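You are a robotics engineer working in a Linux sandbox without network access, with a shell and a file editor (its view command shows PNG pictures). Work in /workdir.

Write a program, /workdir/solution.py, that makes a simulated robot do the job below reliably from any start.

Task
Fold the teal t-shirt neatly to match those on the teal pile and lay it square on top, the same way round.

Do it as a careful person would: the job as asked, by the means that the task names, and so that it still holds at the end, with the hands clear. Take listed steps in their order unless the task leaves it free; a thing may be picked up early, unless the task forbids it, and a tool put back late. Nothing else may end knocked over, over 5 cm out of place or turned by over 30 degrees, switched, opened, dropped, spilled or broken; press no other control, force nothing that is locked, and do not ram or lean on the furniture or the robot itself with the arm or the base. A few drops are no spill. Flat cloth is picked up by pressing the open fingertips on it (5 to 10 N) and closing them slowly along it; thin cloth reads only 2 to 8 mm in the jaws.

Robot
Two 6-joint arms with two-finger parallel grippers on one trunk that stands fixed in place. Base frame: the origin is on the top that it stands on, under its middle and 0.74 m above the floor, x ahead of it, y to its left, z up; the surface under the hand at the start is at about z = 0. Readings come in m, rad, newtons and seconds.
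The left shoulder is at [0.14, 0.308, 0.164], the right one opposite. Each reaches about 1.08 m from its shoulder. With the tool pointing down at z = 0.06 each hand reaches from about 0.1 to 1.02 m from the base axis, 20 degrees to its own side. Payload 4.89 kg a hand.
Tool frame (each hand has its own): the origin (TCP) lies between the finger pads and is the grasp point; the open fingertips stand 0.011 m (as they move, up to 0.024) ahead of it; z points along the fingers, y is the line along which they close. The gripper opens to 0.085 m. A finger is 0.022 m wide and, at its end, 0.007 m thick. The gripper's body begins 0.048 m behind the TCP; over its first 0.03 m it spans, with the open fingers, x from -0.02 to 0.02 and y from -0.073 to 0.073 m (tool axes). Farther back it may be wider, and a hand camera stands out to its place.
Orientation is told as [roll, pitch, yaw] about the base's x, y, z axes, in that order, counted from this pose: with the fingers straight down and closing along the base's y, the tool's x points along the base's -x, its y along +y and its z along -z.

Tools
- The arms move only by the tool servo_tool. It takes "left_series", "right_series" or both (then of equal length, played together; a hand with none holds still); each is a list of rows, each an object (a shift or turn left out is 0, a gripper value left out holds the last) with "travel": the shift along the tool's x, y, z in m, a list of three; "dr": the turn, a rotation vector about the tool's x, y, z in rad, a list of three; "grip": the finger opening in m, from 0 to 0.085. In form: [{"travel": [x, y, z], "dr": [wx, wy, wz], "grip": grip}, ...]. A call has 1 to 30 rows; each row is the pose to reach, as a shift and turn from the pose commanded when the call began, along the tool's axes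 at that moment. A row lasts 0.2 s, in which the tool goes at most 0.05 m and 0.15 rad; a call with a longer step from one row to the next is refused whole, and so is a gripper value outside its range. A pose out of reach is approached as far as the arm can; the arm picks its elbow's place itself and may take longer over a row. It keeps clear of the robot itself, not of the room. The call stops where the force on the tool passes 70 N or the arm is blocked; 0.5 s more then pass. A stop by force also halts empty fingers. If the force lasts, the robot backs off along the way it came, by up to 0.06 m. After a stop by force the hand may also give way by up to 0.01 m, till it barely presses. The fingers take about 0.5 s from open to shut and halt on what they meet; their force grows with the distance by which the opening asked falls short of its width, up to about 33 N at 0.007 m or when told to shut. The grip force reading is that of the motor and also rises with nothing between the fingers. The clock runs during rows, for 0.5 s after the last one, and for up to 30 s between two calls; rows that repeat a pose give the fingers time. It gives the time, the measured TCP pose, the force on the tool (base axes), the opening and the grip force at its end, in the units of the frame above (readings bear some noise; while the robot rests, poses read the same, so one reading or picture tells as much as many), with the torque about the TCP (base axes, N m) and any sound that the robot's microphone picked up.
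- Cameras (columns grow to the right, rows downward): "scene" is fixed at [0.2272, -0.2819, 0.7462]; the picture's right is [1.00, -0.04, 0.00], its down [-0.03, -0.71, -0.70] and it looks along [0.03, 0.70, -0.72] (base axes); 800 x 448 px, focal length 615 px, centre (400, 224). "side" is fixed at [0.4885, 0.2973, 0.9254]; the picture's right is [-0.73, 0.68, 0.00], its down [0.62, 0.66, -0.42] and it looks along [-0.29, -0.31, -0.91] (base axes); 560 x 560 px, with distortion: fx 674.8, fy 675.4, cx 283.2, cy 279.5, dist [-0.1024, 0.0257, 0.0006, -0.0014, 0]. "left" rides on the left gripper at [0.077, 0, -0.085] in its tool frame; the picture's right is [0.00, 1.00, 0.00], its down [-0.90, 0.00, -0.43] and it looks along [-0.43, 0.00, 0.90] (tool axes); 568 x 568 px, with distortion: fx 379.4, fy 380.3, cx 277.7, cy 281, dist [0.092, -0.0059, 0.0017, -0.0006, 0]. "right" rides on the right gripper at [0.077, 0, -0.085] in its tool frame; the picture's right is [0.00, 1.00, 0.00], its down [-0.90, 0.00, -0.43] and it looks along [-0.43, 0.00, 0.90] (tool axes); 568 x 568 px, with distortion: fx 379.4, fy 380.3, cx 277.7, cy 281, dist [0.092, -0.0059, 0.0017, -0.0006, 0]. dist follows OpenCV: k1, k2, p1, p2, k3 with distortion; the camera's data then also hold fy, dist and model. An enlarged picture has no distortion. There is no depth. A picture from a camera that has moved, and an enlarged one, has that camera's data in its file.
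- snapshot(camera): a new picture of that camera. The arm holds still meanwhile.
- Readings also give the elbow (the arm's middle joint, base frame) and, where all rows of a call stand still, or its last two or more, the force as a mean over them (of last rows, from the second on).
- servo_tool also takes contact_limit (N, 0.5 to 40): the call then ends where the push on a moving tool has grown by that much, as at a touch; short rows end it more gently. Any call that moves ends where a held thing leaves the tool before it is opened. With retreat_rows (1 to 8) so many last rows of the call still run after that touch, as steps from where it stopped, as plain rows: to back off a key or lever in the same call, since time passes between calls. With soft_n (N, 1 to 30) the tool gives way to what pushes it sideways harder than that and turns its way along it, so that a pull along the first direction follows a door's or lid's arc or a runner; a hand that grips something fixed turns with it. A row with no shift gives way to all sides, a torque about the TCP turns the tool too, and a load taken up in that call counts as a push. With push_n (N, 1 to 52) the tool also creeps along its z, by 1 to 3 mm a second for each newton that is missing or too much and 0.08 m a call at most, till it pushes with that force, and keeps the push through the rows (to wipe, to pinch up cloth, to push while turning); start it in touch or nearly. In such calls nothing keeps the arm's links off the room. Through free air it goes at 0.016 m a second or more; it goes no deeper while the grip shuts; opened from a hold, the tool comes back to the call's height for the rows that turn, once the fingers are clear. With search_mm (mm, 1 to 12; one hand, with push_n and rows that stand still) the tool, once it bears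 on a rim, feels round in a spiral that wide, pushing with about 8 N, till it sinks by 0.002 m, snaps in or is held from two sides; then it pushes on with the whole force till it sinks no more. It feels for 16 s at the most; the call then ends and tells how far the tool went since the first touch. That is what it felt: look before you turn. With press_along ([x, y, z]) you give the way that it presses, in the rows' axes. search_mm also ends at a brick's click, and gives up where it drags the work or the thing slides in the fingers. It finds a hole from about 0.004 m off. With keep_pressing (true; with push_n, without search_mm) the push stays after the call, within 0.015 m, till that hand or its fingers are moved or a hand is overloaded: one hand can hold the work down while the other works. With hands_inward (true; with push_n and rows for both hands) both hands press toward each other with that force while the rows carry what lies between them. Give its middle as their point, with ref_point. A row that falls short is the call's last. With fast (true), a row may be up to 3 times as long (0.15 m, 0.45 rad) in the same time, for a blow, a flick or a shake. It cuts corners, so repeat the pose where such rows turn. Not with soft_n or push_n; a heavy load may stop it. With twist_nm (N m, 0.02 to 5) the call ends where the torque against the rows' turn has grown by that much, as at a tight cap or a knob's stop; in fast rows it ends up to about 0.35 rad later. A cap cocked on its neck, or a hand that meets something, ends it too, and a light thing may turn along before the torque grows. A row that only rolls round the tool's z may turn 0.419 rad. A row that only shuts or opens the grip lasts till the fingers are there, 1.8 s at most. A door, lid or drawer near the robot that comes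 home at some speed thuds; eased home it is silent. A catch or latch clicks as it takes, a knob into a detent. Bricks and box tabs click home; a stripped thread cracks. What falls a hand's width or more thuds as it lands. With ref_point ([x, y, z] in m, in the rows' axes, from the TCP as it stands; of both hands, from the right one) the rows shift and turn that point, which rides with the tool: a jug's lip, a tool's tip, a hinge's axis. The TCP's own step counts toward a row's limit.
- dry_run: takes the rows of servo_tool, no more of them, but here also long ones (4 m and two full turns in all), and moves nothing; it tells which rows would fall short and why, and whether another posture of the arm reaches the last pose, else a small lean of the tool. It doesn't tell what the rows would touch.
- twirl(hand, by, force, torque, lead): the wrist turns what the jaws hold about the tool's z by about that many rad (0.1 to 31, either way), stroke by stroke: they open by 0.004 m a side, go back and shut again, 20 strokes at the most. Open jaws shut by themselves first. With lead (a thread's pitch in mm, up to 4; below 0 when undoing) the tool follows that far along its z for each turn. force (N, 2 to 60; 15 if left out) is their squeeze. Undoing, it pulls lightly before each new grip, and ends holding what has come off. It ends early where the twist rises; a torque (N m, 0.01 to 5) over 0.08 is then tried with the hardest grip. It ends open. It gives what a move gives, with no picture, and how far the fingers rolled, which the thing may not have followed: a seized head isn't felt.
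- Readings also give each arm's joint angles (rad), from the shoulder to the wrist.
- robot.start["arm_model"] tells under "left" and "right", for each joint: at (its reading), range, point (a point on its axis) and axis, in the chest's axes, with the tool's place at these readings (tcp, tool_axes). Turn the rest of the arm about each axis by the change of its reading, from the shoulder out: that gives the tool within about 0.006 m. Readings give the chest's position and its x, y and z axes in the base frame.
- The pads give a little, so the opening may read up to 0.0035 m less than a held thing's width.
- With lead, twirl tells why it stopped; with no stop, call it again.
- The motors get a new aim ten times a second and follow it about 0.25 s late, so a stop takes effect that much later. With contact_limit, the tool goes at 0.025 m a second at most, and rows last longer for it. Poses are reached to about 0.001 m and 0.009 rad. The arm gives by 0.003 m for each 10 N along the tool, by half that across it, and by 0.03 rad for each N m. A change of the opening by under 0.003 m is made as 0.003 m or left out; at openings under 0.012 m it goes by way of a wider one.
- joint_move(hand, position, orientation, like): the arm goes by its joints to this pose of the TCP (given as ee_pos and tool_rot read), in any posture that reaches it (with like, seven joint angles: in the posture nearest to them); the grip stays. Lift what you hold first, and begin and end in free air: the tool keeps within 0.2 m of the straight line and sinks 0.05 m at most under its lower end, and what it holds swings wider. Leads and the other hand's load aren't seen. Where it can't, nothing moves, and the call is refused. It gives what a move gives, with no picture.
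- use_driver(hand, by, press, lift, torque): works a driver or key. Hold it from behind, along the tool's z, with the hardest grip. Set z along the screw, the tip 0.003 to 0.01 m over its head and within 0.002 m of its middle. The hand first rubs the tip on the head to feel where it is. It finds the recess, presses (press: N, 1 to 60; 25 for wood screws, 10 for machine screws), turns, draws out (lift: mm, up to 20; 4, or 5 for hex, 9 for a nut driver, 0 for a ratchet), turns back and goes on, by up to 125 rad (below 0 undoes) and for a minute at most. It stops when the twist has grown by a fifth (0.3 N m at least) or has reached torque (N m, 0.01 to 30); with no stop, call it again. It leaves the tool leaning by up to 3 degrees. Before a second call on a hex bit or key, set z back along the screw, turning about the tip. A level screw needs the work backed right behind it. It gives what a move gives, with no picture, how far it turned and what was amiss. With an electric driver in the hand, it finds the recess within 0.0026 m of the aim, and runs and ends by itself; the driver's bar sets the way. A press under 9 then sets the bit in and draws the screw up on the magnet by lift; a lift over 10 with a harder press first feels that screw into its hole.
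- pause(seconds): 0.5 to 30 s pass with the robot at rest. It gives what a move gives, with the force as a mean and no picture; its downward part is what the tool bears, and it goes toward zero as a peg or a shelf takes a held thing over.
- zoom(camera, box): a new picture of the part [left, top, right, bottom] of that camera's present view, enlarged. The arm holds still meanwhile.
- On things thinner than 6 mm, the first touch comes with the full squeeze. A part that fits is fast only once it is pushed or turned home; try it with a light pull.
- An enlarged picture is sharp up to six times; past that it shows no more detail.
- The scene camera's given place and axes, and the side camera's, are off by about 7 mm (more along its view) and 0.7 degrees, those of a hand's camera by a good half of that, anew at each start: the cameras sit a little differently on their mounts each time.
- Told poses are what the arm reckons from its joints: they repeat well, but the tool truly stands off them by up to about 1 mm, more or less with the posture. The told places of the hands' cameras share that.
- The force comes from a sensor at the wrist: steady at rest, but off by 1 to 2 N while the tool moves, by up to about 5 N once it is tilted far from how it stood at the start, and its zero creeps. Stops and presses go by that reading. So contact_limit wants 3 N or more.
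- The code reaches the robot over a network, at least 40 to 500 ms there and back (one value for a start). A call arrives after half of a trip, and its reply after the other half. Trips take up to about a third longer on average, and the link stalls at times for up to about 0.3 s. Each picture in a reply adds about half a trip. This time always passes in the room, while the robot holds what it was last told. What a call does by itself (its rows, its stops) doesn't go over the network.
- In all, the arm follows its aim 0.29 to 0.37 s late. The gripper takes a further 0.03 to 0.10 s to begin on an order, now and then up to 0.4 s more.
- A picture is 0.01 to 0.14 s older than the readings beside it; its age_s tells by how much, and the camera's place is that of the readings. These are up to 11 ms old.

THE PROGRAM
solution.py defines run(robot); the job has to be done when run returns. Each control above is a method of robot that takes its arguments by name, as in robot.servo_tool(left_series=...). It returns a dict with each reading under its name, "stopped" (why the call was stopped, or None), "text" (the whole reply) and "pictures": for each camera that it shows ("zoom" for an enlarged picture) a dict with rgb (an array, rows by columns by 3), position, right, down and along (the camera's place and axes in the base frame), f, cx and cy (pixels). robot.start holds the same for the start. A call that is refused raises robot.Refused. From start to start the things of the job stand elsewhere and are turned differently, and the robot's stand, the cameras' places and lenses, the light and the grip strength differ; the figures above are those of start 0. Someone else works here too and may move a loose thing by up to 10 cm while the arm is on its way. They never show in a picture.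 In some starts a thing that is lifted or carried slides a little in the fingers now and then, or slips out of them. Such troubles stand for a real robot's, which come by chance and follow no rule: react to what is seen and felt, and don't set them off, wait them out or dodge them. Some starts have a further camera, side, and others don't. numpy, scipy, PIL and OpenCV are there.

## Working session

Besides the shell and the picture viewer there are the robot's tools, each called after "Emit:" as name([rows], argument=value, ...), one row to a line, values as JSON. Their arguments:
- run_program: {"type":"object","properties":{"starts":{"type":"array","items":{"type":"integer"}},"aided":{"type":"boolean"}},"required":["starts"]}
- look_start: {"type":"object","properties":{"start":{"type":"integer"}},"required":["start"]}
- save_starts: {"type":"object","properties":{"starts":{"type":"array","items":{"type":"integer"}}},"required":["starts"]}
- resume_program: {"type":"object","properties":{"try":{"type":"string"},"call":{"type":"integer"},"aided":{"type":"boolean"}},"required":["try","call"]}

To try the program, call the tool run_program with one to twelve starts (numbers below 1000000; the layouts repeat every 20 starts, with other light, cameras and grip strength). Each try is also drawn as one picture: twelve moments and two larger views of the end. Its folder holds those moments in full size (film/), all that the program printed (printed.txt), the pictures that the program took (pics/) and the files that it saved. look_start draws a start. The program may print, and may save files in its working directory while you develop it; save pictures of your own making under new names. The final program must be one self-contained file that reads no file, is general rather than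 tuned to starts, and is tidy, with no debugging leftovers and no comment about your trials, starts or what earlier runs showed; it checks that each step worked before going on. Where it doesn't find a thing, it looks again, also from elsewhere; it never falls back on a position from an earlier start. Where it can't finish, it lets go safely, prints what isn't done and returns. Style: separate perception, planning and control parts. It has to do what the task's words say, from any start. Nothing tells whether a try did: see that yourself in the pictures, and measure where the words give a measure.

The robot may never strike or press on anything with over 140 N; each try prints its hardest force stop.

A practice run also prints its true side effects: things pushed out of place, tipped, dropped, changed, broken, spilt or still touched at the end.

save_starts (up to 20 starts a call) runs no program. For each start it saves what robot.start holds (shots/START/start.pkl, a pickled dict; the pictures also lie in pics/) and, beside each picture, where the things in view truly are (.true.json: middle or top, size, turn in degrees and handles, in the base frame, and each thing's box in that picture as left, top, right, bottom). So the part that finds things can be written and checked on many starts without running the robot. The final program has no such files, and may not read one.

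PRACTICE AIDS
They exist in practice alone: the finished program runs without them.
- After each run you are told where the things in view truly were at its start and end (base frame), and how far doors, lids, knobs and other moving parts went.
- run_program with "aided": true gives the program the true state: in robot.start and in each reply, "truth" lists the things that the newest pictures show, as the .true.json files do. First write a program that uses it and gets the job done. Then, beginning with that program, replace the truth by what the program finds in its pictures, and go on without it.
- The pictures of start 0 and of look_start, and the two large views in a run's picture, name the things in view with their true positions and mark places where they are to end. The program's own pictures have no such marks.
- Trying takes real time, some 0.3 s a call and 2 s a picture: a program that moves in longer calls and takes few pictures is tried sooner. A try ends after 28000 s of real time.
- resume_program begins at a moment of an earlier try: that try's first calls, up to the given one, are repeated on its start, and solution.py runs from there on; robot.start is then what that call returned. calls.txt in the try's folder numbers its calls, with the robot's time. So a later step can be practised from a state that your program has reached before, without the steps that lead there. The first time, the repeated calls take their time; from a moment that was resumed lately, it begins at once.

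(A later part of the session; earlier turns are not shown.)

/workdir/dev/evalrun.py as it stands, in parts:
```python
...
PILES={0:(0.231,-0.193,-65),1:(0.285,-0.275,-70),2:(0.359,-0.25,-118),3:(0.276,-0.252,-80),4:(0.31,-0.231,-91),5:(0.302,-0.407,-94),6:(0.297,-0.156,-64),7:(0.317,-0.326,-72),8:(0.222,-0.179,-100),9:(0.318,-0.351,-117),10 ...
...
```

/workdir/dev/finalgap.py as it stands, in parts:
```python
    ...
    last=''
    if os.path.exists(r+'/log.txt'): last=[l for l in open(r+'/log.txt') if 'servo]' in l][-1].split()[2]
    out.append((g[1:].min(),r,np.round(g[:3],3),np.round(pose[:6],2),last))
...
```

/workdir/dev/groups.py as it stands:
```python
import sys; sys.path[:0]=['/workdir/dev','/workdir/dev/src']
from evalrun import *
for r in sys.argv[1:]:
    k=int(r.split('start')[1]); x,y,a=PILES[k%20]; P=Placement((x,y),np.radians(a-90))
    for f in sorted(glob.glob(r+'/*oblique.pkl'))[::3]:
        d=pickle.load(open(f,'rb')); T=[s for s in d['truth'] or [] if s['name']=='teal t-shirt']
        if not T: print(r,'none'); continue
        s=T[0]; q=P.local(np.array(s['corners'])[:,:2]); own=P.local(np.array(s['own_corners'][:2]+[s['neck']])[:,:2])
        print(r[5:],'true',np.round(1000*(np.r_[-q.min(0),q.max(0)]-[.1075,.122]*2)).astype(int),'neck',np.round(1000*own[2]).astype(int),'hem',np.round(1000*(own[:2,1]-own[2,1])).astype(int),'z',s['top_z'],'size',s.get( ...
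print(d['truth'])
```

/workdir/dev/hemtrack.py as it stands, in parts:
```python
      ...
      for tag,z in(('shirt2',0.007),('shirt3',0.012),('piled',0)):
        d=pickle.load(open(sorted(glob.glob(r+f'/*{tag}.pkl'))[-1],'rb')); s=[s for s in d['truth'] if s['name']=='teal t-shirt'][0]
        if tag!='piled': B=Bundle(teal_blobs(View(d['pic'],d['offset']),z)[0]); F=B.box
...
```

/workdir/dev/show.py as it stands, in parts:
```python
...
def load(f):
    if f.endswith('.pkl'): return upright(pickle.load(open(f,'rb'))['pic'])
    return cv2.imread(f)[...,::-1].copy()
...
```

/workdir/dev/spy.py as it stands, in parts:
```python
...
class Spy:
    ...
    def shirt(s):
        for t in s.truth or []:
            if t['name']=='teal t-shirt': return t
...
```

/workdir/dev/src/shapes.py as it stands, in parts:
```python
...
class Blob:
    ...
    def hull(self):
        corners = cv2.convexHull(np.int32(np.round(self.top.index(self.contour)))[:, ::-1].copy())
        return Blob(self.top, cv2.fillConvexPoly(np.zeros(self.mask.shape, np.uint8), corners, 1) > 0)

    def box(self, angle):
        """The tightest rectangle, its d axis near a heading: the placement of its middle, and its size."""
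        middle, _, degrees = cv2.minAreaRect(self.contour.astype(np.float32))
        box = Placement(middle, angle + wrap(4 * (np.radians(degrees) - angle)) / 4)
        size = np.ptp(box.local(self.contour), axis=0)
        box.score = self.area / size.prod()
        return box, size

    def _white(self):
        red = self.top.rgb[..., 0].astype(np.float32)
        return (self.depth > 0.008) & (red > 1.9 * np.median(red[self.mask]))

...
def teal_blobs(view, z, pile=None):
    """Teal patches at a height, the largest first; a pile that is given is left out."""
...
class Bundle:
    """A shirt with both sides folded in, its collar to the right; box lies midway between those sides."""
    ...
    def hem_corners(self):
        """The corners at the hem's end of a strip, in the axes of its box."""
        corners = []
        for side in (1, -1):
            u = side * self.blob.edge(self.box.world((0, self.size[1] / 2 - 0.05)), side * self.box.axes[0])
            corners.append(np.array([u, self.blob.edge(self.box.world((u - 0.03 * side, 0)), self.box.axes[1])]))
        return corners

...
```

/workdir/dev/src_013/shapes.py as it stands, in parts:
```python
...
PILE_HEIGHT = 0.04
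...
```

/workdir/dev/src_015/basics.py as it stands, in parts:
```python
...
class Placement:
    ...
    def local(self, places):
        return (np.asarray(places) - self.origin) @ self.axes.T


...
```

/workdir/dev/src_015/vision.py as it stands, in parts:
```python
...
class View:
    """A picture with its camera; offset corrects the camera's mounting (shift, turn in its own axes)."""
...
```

View /workdir/dev/v.png

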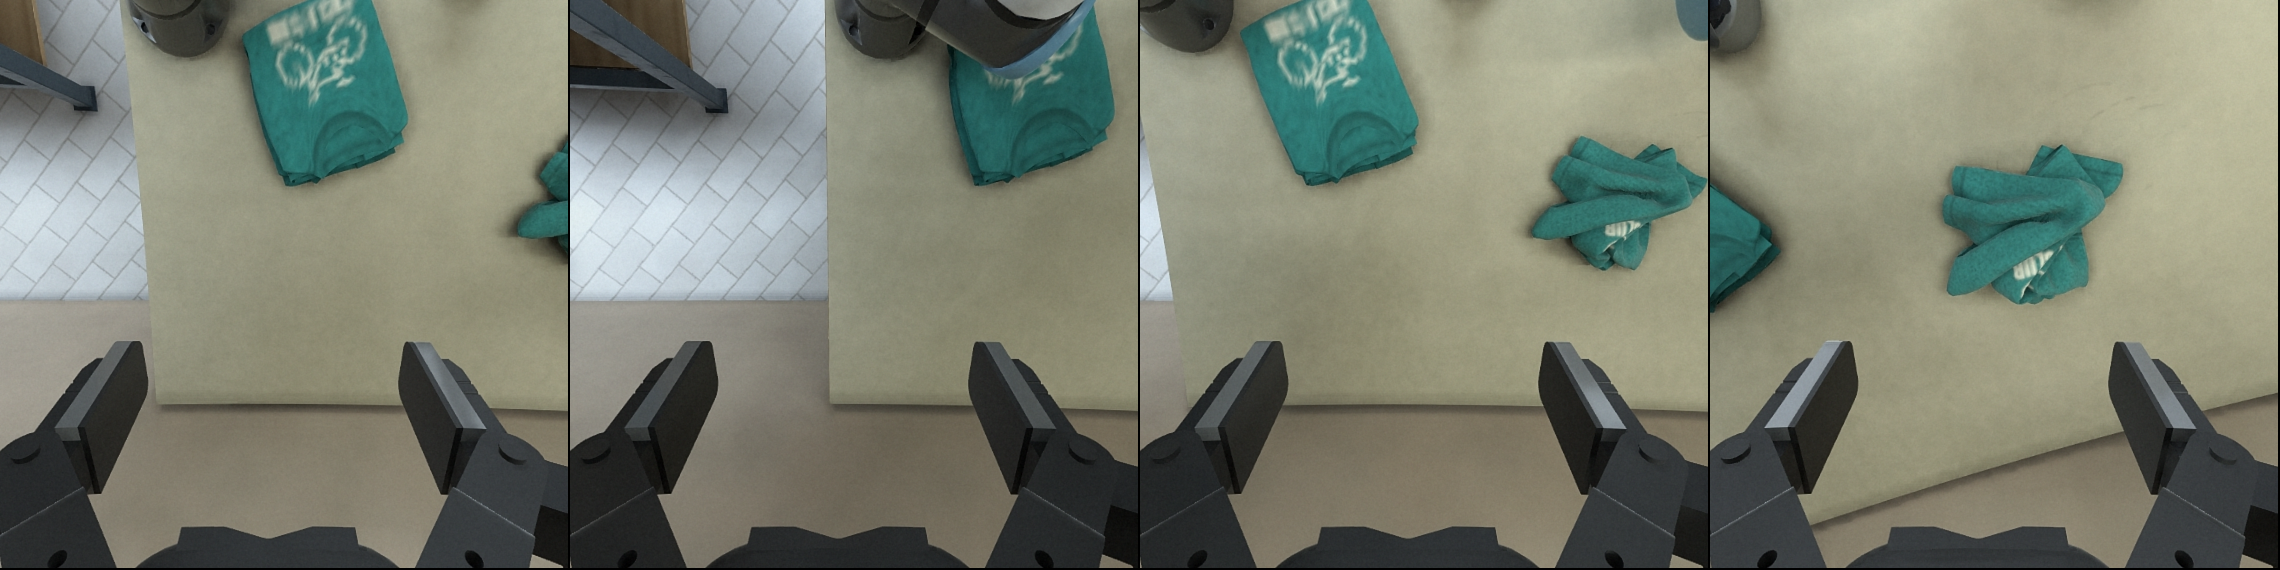

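```bash
cd /workdir; cat > dev/tmp.py <<'E'
import sys; sys.path[:0]=['/workdir/dev','/workdir/dev/src']
from evalrun import *
R={}
for r in sorted(glob.glob('runs/*_start*')):
    for h in HANDS:
        fs=sorted(glob.glob(r+f'/pics/*{h}.json'))
        if fs: j=json.load(open(fs[0])); R[r.split('start')[1],h]=[j['f'],j.get('fy',j['f']),j['cx'],j['cy'],*j.get('dist',[0,0])[:2]]
A=np.array(list(R.values())); print(len(A)); print(np.round(np.percentile(A,[0,5,50,95,100],axis=0),3)); print(R['1215','right'],R['1215','left'])
for f in sorted(glob.glob('runs/019_start1215/*pile.pkl'))+sorted(glob.glob('runs/019_start1215/*shirt0.pkl')):
    d=pickle.load(open(f,'rb')); v=View(d['pic'],d['offset'])
    for b in teal_blobs(v,PILE_HEIGHT-.005):
        h=b.hull(); print(f[-14:],b.centre.round(2),b.whole,b.box(0.)[1].round(3),'rect %.2f solid %.2f ink %.4f'%(h.box(0.)[0].score,b.area/h.area,b._white().sum()*4e-6))
P=[];H=[]
for r in sorted(glob.glob('runs/01[4689]_start*')):
    k=int(r.split('start')[1])
    for f in sorted(glob.glob(r+'/*_pile.pkl'))+sorted(glob.glob(r+'/*shirt[03].pkl')):
        d=pickle.load(open(f,'rb')); v=View(d['pic'],d['offset'])
        for b in teal_blobs(v,PILE_HEIGHT-.005):
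            if not b.whole: continue
            h=b.hull(); row=[*np.sort(b.box(0.)[1]),h.box(0.)[0].score,b.area/h.area,b._white().sum()*4e-6]
            if np.linalg.norm(b.centre-PILES[k%20][:2])<0.04 and '_pile' in f: P.append(row)
            elif 'shirt0' in f and np.linalg.norm(b.centre-PILES[k%20][:2])>0.1: H.append(row)
np.set_printoptions(suppress=True)
for X_ in(P,H): print(len(X_)); print(np.round(np.percentile(X_,[0,2,50,98,100],axis=0),4))
E
python dev/tmp.py
```

```text
232
[[ 3.794e+02  3.803e+02  2.777e+02  2.810e+02  9.200e-02 -6.000e-03]
 [ 3.794e+02  3.803e+02  2.777e+02  2.810e+02  9.200e-02 -6.000e-03]
 [ 3.794e+02  3.803e+02  2.777e+02  2.810e+02  9.200e-02 -6.000e-03]
 [ 3.794e+02  3.803e+02  2.777e+02  2.810e+02  9.200e-02 -6.000e-03]
 [ 3.794e+02  3.803e+02  2.777e+02  2.810e+02  9.200e-02 -6.000e-03]]
[379.4, 380.3, 277.7, 281.0, 0.092, -0.0059] [379.4, 380.3, 277.7, 281.0, 0.092, -0.0059]
5/011_pile.pkl [ 0.2 -0.2] False [0.213 0.236] rect 0.90 solid 0.91 ink 0.0045
5/011_pile.pkl [0.36 0.15] False [0.073 0.159] rect 0.64 solid 0.78 ink 0.0000
5/013_pile.pkl [ 0.2 -0.2] False [0.213 0.236] rect 0.91 solid 0.90 ink 0.0044
5/013_pile.pkl [0.36 0.15] False [0.072 0.161] rect 0.64 solid 0.77 ink 0.0000
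5/015_pile.pkl [ 0.22 -0.2 ] True [0.22  0.208] rect 0.91 solid 0.79 ink 0.0006
5/017_pile.pkl [ 0.2 -0.2] False [0.209 0.239] rect 0.90 solid 0.92 ink 0.0047
5/017_pile.pkl [0.35 0.24] True [0.216 0.201] rect 0.84 solid 0.84 ink 0.0011
5/020_pile.pkl [0.35 0.25] True [0.215 0.209] rect 0.84 solid 0.84 ink 0.0013
5/020_pile.pkl [ 0.25 -0.11] False [0.08  0.169] rect 0.61 solid 0.94 ink 0.0000
018_shirt0.pkl [0.36 0.25] True [0.221 0.204] rect 0.85 solid 0.83 ink 0.0012
021_shirt0.pkl [0.36 0.25] True [0.219 0.201] rect 0.85 solid 0.82 ink 0.0013
021_shirt0.pkl [ 0.28 -0.13] False [0.122 0.05 ] rect 0.73 solid 0.95 ink 0.0000
195
[[0.2055 0.2195 0.8954 0.7823 0.0004]
 [0.206  0.2252 0.9159 0.8677 0.0035]
 [0.2085 0.2311 0.9285 0.8913 0.0044]
 [0.2132 0.2336 0.942  0.9798 0.0085]
 [0.2138 0.2369 0.9484 0.9806 0.0088]]
49
[[0.1993 0.2162 0.8454 0.8194 0.001 ]
 [0.1995 0.2169 0.8457 0.8203 0.001 ]
 [0.201  0.2191 0.8496 0.8255 0.0012]
 [0.2039 0.2221 0.8638 0.8348 0.0013]
 [0.2042 0.2227 0.8642 0.835  0.0013]]
```

```bash
cd /workdir; R="runs/019_start120* runs/019_start1217 runs/019_start13* runs/019_start14*"; python dev/hemtrack.py $R; python dev/groups.py $R | head -22; python dev/evalrun.py 6 $R | cut -c1-90
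```

```text
019_start1203 | strip [203 484] neck [ 7 12] hem [445 438]| packet [211 233] neck [ 1 17] sh 15 hem [-10 -19] fold 213| end neck [ -1 -80] hem [-28 -38] fold 191
019_start1209 | strip [211 482] neck [ 0 12] hem [441 442]| packet [212 248] neck [-3 14] sh -1 hem [11 14] fold 232| end neck [  0 -97] hem [-12  -7] fold 205
019_start1217 | strip [218 476] neck [15 10] hem [439 456]| packet [221 242] neck [5 8] sh 0 hem [23 -6] fold 234| end neck [-14 -94] hem [ -5 -25] fold 205
019_start1305 | strip [206 482] neck [-2 11] hem [447 446]| packet [208 235] neck [ 1 14] sh 10 hem [-15  -8] fold 223| end neck [ -6 -85] hem [-31 -29] fold 196
019_start1308 | strip [207 489] neck [-1 11] hem [466 448]| packet [210 242] neck [-5 11] sh 0 hem [-2  8] fold 226| end neck [  4 -98] hem [-22 -11] fold 208
019_start1310 | strip [205 478] neck [ 9 11] hem [436 452]| packet [208 236] neck [6 8] sh 6 hem [14 -5] fold 229| end neck [ -9 -82] hem [-15 -33] fold 197
019_start1314 | strip [206 486] neck [-4 13] hem [447 443]| packet [210 243] neck [-9 14] sh 3 hem [-1 11] fold 226| end neck [  4 -90] hem [-28  -9] fold 192
019_start1401 | strip [204 486] neck [ 2 12] hem [439 444]| packet [202 246] neck [-5 13] sh -2 hem [20  9] fold 232| end neck [  0 -88] hem [ -3 -16] fold 196
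019_start1412 | strip [208 487] neck [ 0 12] hem [449 431]| packet [208 238] neck [ 0 10] sh 3 hem [-5  8] fold 224| end neck [-13 -98] hem [-19 -21] fold 204
019_start1415 | strip [209 485] neck [-4 12] hem [445 443]| packet [208 240] neck [-2 12] sh 4 hem [3 6] fold 225| end neck [ -7 -99] hem [-20 -15] fold 194
019_start1416 | strip [211 479] neck [ 1 12] hem [442 431]| packet [212 238] neck [-4 13] sh 4 hem [8 2] fold 230| end neck [  0 -88] hem [-13 -20] fold 196
019_start1203 true [ -6   4 -14 -11] neck [ -1 -80] hem [-38 -28] z 0.09 size None
019_start1203 true [ -1   4 -14 -12] neck [  0 -80] hem [-38 -28] z 0.081 size None
019_start1209 true [ -6  10   1 -15] neck [  0 -97] hem [ -7 -12] z 0.083 size None
019_start1209 true [ -6  10  -1 -11] neck [  0 -97] hem [ -7 -12] z 0.078 size None
019_start1217 true [  2   8  -9 -11] neck [-14 -94] hem [-25  -5] z 0.081 size None
019_start1217 true [  3   8  -8 -10] neck [-14 -94] hem [-24  -5] z 0.081 size None
019_start1305 true [ -8   8  -3 -11] neck [ -6 -85] hem [-29 -31] z 0.086 size None
019_start1305 true [-7  8 -3 -9] neck [ -5 -86] hem [-31 -30] z 0.071 size None
019_start1308 true [  2  -4  -3 -13] neck [  4 -98] hem [-11 -22] z 0.088 size None
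019_start1308 true [  5   5  -5 -10] neck [   3 -100] hem [-11 -22] z 0.073 size None
019_start1310 true [-12   2  -8  -7] neck [ -9 -82] hem [-33 -15] z 0.095 size None
019_start1310 true [-11   4  -8  -7] neck [-10 -89] hem [-28  -7] z 0.082 size None
019_start1314 true [ -2   5  -4 -20] neck [  4 -90] hem [ -9 -28] z 0.089 size None
019_start1401 true [ -3 -10 -10 -14] neck [  0 -88] hem [-16  -3] z 0.088 size None
019_start1401 true [ -4  -3 -11 -13] neck [  1 -89] hem [-14  -2] z 0.082 size None
019_start1412 true [  8   6  -9 -16] neck [-13 -98] hem [-21 -19] z 0.084 size None
019_start1412 true [  8   8 -15 -17] neck [-13 -98] hem [-20 -19] z 0.076 size None
019_start1415 true [  9  12 -16 -27] neck [ -7 -99] hem [-15 -20] z 0.085 size None
019_start1416 true [ -7   0  -4 -14] neck [  0 -88] hem [-20 -13] z 0.087 size None
019_start1416 true [ -6   2  -7 -11] neck [  0 -88] hem [-21 -14] z 0.081 size None
[{'name': 'teal t-shirt', 'centre': [0.277, -0.277, 0.054], 'corners': [[0.353, -0.131, 0.05], [0.154, -0.225, 0.056], [0.229, -0.413, 0.046], [0.433, -0.298, 0.05]], 'top_z': 0.081, 'own_corners': [[0.361, -0.181, 0.066], [0.388, -0.254, 0.06], [0.247, -0.247, 0.072], [0.311, -0.304, 0.046]], 'lies_open': 0.28, 'neck': [0.364, -0.236, 0.048]}, {'name': 'folded teal t-shirt', 'centre': [0.285, -0.274, 0.031], 'size': [0.215, 0.244, 0.021], 'yaw': -64.0, 'tilt': 0, 'foot_top_z': [0.021, 0.041]}, {'name': 'folded teal t-shirt', 'centre': [0.298, -0.276, 0.01], 'size': [0.215, 0.244, 0.021], 'yaw': -66.0, 'tilt': 0, 'foot_top_z': [-0.002, 0.022]}]
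019_start1203 size [209 237] out L,collar,R,fold [-1  1 -5 -9] turn -3 fill 0.94 | true [ 
019_start1209 size [212 232] out L,collar,R,fold [ -6   2   3 -14] turn -1 fill 0.89 | tru
019_start1217 size [215 241] out L,collar,R,fold [  1   7  -1 -10] turn 0 fill 0.87 | true
019_start1305 size [221 238] out L,collar,R,fold [ -5   4  11 -10] turn -0 fill 0.90 | tru
019_start1308 size [217 230] out L,collar,R,fold [ -1   0   3 -14] turn 1 fill 0.88 | true
019_start1310 size [203 238] out L,collar,R,fold [-8  1 -5 -8] turn -0 fill 0.91 | true [-
019_start1314 size [215 233] out L,collar,R,fold [ -5   6   5 -16] turn 1 fill 0.90 | true
019_start1401 size [211 233] out L,collar,R,fold [ -5   1   1 -12] turn -1 fill 0.91 | tru
019_start1412 size [213 235] out L,collar,R,fold [  5   4  -7 -13] turn -3 fill 0.92 | tru
019_start1415 size [222 239] out L,collar,R,fold [  7   6   1 -11] turn 2 fill 0.91 | true
019_start1416 size [209 235] out L,collar,R,fold [ -6   2   0 -11] turn -1 fill 0.92 | tru
```

View /workdir/dev/v.png

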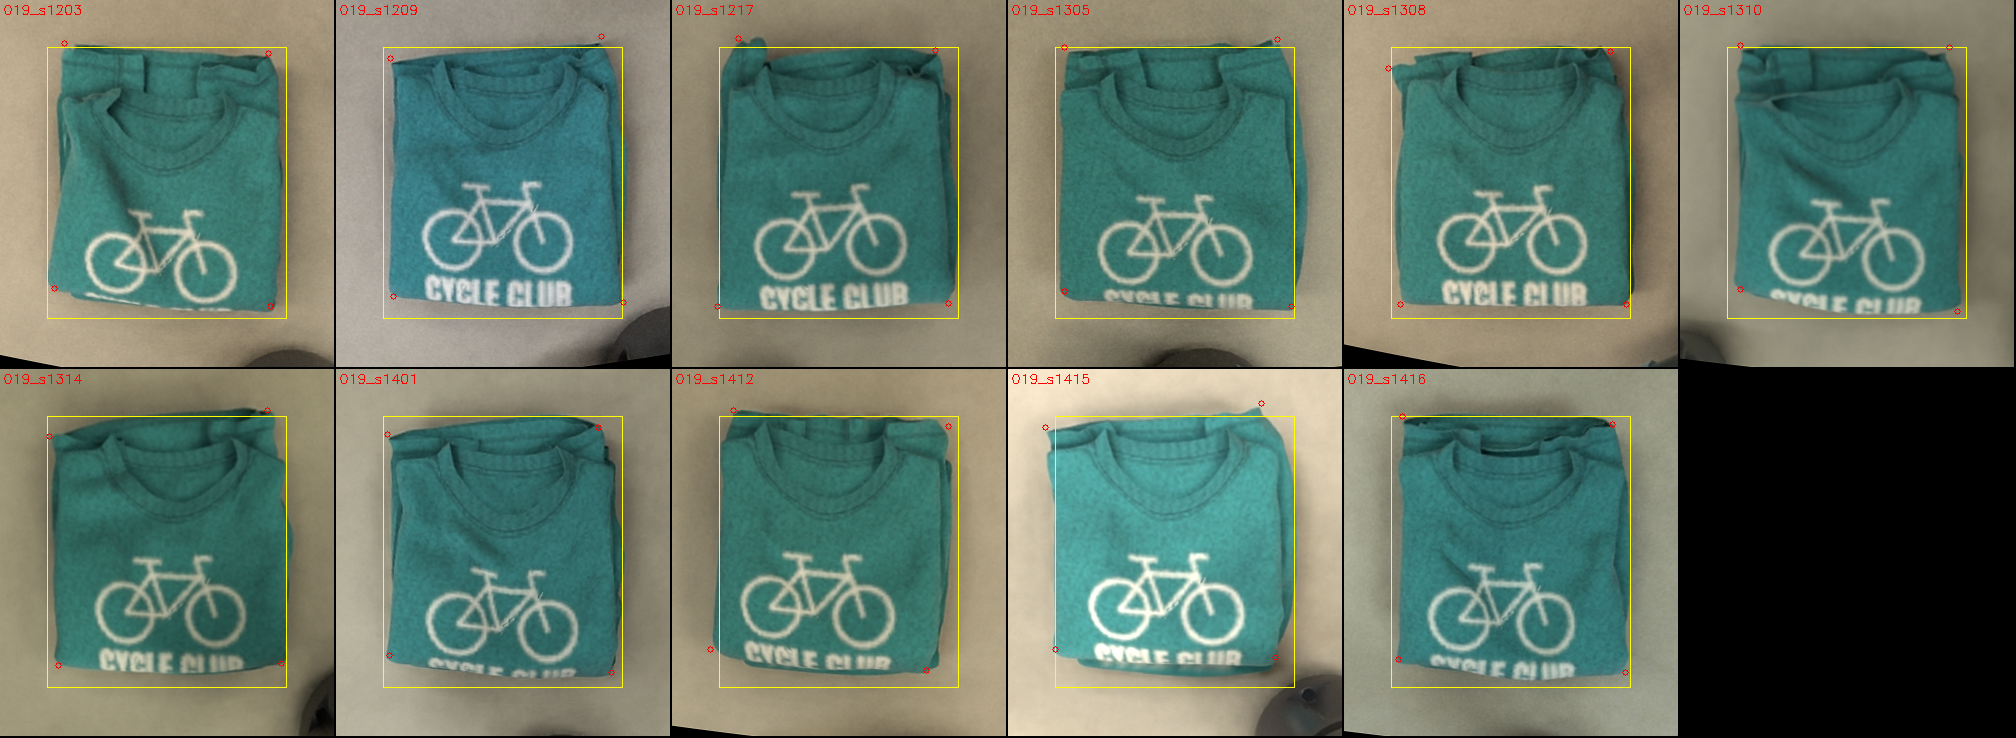

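```bash
cd /workdir; cat > dev/hemworld.py <<'E'
import sys; sys.path[:0]=['/workdir/dev','/workdir/dev/src']
from evalrun import *
mm=lambda v:np.round(1000*np.array(v)).astype(int)
for r in sys.argv[1:]:
    try:
      T={}
      for tag,z in(('shirt2',0.007),('shirt3',0.012)):
        f=sorted(glob.glob(r+f'/*{tag}.pkl'))[-1]; d=pickle.load(open(f,'rb')); s=[s for s in d['truth'] if s['name']=='teal t-shirt'][0]
        if tag=='shirt2': B=Bundle(teal_blobs(View(d['pic'],d['offset']),z)[0]); F=B.box; n0=int(os.path.basename(f)[:3])
        own=F.local(np.array(s['own_corners']+[s['neck']])[:,:2]); T[tag]=own[np.argsort(-own[:2,0]),1],own[4,1],F.local(np.array(s['corners'])[:,:2])[:,1].max()
      L=[l for l in open(r+'/log.txt')]; hs=float(re.search(r"HEM_SHORT': ([\d.]+)",L[0])[1]); plan=[l for l in L if 'plan fold_hem' in l][-1].split()[6:-2]
      i=[i for i,l in enumerate(L) if 'plan fold_hem' in l][-1]; op=[re.findall(r' o([\d.]+)',l) for l in L[i:i+9] if 'servo' in l]; op=[o for o in op if float(o[0])<0.02]
      c=np.array(B.hem_corners())[:,1]; a=c-0.02; end=a.mean()-B.size[1]/2+hs-a
      print(r[5:],'edge-own',mm(c-T['shirt2'][0]),'after: own-end',mm(T['shirt3'][0]-end),'neck moved',mm(T['shirt3'][1]-T['shirt2'][1]),'fold-crease',mm(T['shirt3'][2]-(a+end).mean()/2),*plan,[mm(np.array(o,float)*10).tolist() for o in op[:1]+op[-1:]])
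    except Exception as e: print(r,repr(e)[:80])
E
python dev/hemworld.py runs/018_* runs/019_*
```

```text
018_start1005 edge-own [17 28] after: own-end [-35 -22] neck moved 0 fold-crease -13 (0.8,0.2,-1,0,0) l-0.1..0.0 r-0.4..-0.7 [[43, 31], [24, 31]]
018_start1006 edge-own [ 9 18] after: own-end [-31 -20] neck moved 0 fold-crease -13 (0.4,0.45,-1,0,0) l0.1..0.2 r-0.4..-0.5 [[52, 48], [20, 40]]
018_start1011 edge-own [12 23] after: own-end [-27 -15] neck moved -1 fold-crease -8 (0,0.45,-1,0,0) l0.0..0.0 r-0.5..-0.5 [[45, 35], [35, 32]]
018_start1019 edge-own [ 8 25] after: own-end [-29 -21] neck moved -2 fold-crease -10 (0.4,0.45,-1,0,0) l0.1..0.2 r-0.4..-0.5 [[20, 40], [16, 36]]
018_start800 edge-own [13 32] after: own-end [-16  -3] neck moved 1 fold-crease -8 (0,0.45,-1,0,0) l0.1..0.0 r-0.5..-0.5 [[27, 39], [23, 35]]
018_start802 edge-own [10 25] after: own-end [-25 -19] neck moved 0 fold-crease -9 (0,0.45,-1,0,0) l0.0..0.1 r-0.5..-0.4 [[43, 50], [40, 26]]
018_start809 edge-own [14 35] after: own-end [-24 -10] neck moved -1 fold-crease -8 (0,0.45,-1,0,0) l0.0..0.0 r-0.5..-0.5 [[53, 44], [32, 37]]
018_start810 edge-own [14 26] after: own-end [-38 -25] neck moved 0 fold-crease -18 (0.8,0.2,-1,0,0) l0.0..0.0 r-0.3..-0.6 [[40, 36], [36, 36]]
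018_start904 edge-own [ 8 24] after: own-end [-32 -24] neck moved -5 fold-crease -9 (0,0.45,-1,0,0) l0.1..0.1 r-0.5..-0.5 [[53, 44], [33, 40]]
018_start907 edge-own [ 8 23] after: own-end [-27 -14] neck moved 0 fold-crease -4 (0,0.45,-1,0,0) l0.0..0.0 r-0.5..-0.5 [[32, 43], [32, 35]]
018_start912 edge-own [ 9 25] after: own-end [-53 -24] neck moved -1 fold-crease -12 (0.8,0.45,-1,0,0) l-0.1..0.0 r-0.4..-0.8 [[32, 44], [32, 40]]
018_start915 edge-own [10 20] after: own-end [-16  -7] neck moved 0 fold-crease -3 (0,0.45,-1,0,0) l0.1..0.1 r-0.5..-0.5 [[55, 40], [25, 36]]
019_start1203 edge-own [18 22] after: own-end [-58 -40] neck moved -1 fold-crease -24 (0.8,0.2,-1,0,0) l0.0..0.1 r-0.3..-0.6 [[37, 51], [31, 51]]
019_start1209 edge-own [15 31] after: own-end [-25 -14] neck moved 1 fold-crease -8 (0,0.45,-1,0,0) l0.0..0.0 r-0.5..-0.5 [[28, 48], [28, 28]]
runs/019_start1215 IndexError('list index out of range')
019_start1217 edge-own [ 5 26] after: own-end [-39 -13] neck moved 1 fold-crease -11 (0.8,0.45,-1,0,0) l0.1..0.2 r-0.3..-0.7 [[20, 48], [15, 43]]
019_start1305 edge-own [ 6 22] after: own-end [-48 -39] neck moved -1 fold-crease -15 (0.8,0.45,-1,0,0) l0.0..0.0 r-0.3..-0.8 [[52, 36], [32, 28]]
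019_start1308 edge-own [12 12] after: own-end [-30 -25] neck moved 0 fold-crease -16 (0,0.45,-1,0,0) l0.0..0.0 r-0.5..-0.5 [[32, 35], [23, 32]]
019_start1310 edge-own [14 31] after: own-end [-36 -17] neck moved 0 fold-crease -11 (0.8,0.2,-1,0,0) l0.0..0.0 r-0.3..-0.6 [[45, 32], [29, 29]]
019_start1314 edge-own [11 26] after: own-end [-26 -18] neck moved 1 fold-crease -8 (0,0.45,-1,0,0) l0.0..0.0 r-0.5..-0.5 [[45, 38], [29, 35]]
019_start1401 edge-own [ 8 31] after: own-end [-30  -4] neck moved 0 fold-crease -8 (0,0.45,-1,0,0) l0.1..0.0 r-0.5..-0.6 [[36, 32], [32, 32]]
019_start1412 edge-own [21 24] after: own-end [-34 -26] neck moved 0 fold-crease -13 (0.8,0.2,-1,0,0) l-0.1..0.0 r-0.4..-0.7 [[40, 44], [16, 44]]
019_start1415 edge-own [10 25] after: own-end [-34 -20] neck moved 0 fold-crease -12 (0,0.45,-1,0,0) l0.0..0.0 r-0.5..-0.5 [[41, 56], [36, 32]]
019_start1416 edge-own [22 26] after: own-end [-34 -17] neck moved 1 fold-crease -9 (0.8,0.2,-1,0,0) l0.0..0.1 r-0.3..-0.6 [[41, 35], [35, 35]]
```

```bash
cd /workdir; G=01 python dev/stereo.py 8 runs/019_start{1203,1209,1305,1308,1310,1401,1412,1416}; python - <<'E'
import cv2
im=cv2.imread('/workdir/dev/v.png'); cv2.imwrite('/workdir/dev/v.png',cv2.resize(im,None,fx=0.75,fy=0.75,interpolation=cv2.INTER_AREA))
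E
```

```text
runs/019_start1203 3 h pct 5,50,95 [ 8. 28. 45.] sd 11.4 ok 1.00
runs/019_start1209 3 h pct 5,50,95 [16. 24. 39.] sd 6.9 ok 1.00
runs/019_start1305 3 h pct 5,50,95 [ 8. 24. 37.] sd 8.6 ok 1.00
runs/019_start1308 3 h pct 5,50,95 [19. 25. 35.] sd 4.9 ok 1.00
runs/019_start1310 3 h pct 5,50,95 [18. 29. 43.] sd 7.8 ok 1.00
runs/019_start1401 3 h pct 5,50,95 [ 6. 23. 43.] sd 10.2 ok 1.00
runs/019_start1412 3 h pct 5,50,95 [12. 26. 41.] sd 9.1 ok 0.99
runs/019_start1416 3 h pct 5,50,95 [11. 25. 44.] sd 10.6 ok 1.00
runs/019_start1203 3 h pct 5,50,95 [ 7. 22. 36.] sd 8.0 ok 1.00
runs/019_start1209 3 h pct 5,50,95 [15. 22. 32.] sd 5.1 ok 1.00
runs/019_start1305 3 h pct 5,50,95 [ 7. 21. 28.] sd 5.6 ok 1.00
runs/019_start1308 3 h pct 5,50,95 [15. 21. 28.] sd 3.7 ok 1.00
runs/019_start1310 3 h pct 5,50,95 [11. 24. 36.] sd 6.6 ok 1.00
runs/019_start1401 3 h pct 5,50,95 [10. 25. 40.] sd 7.7 ok 1.00
runs/019_start1412 3 h pct 5,50,95 [13. 24. 34.] sd 6.2 ok 1.00
runs/019_start1416 3 h pct 5,50,95 [10. 23. 37.] sd 7.7 ok 1.00
```

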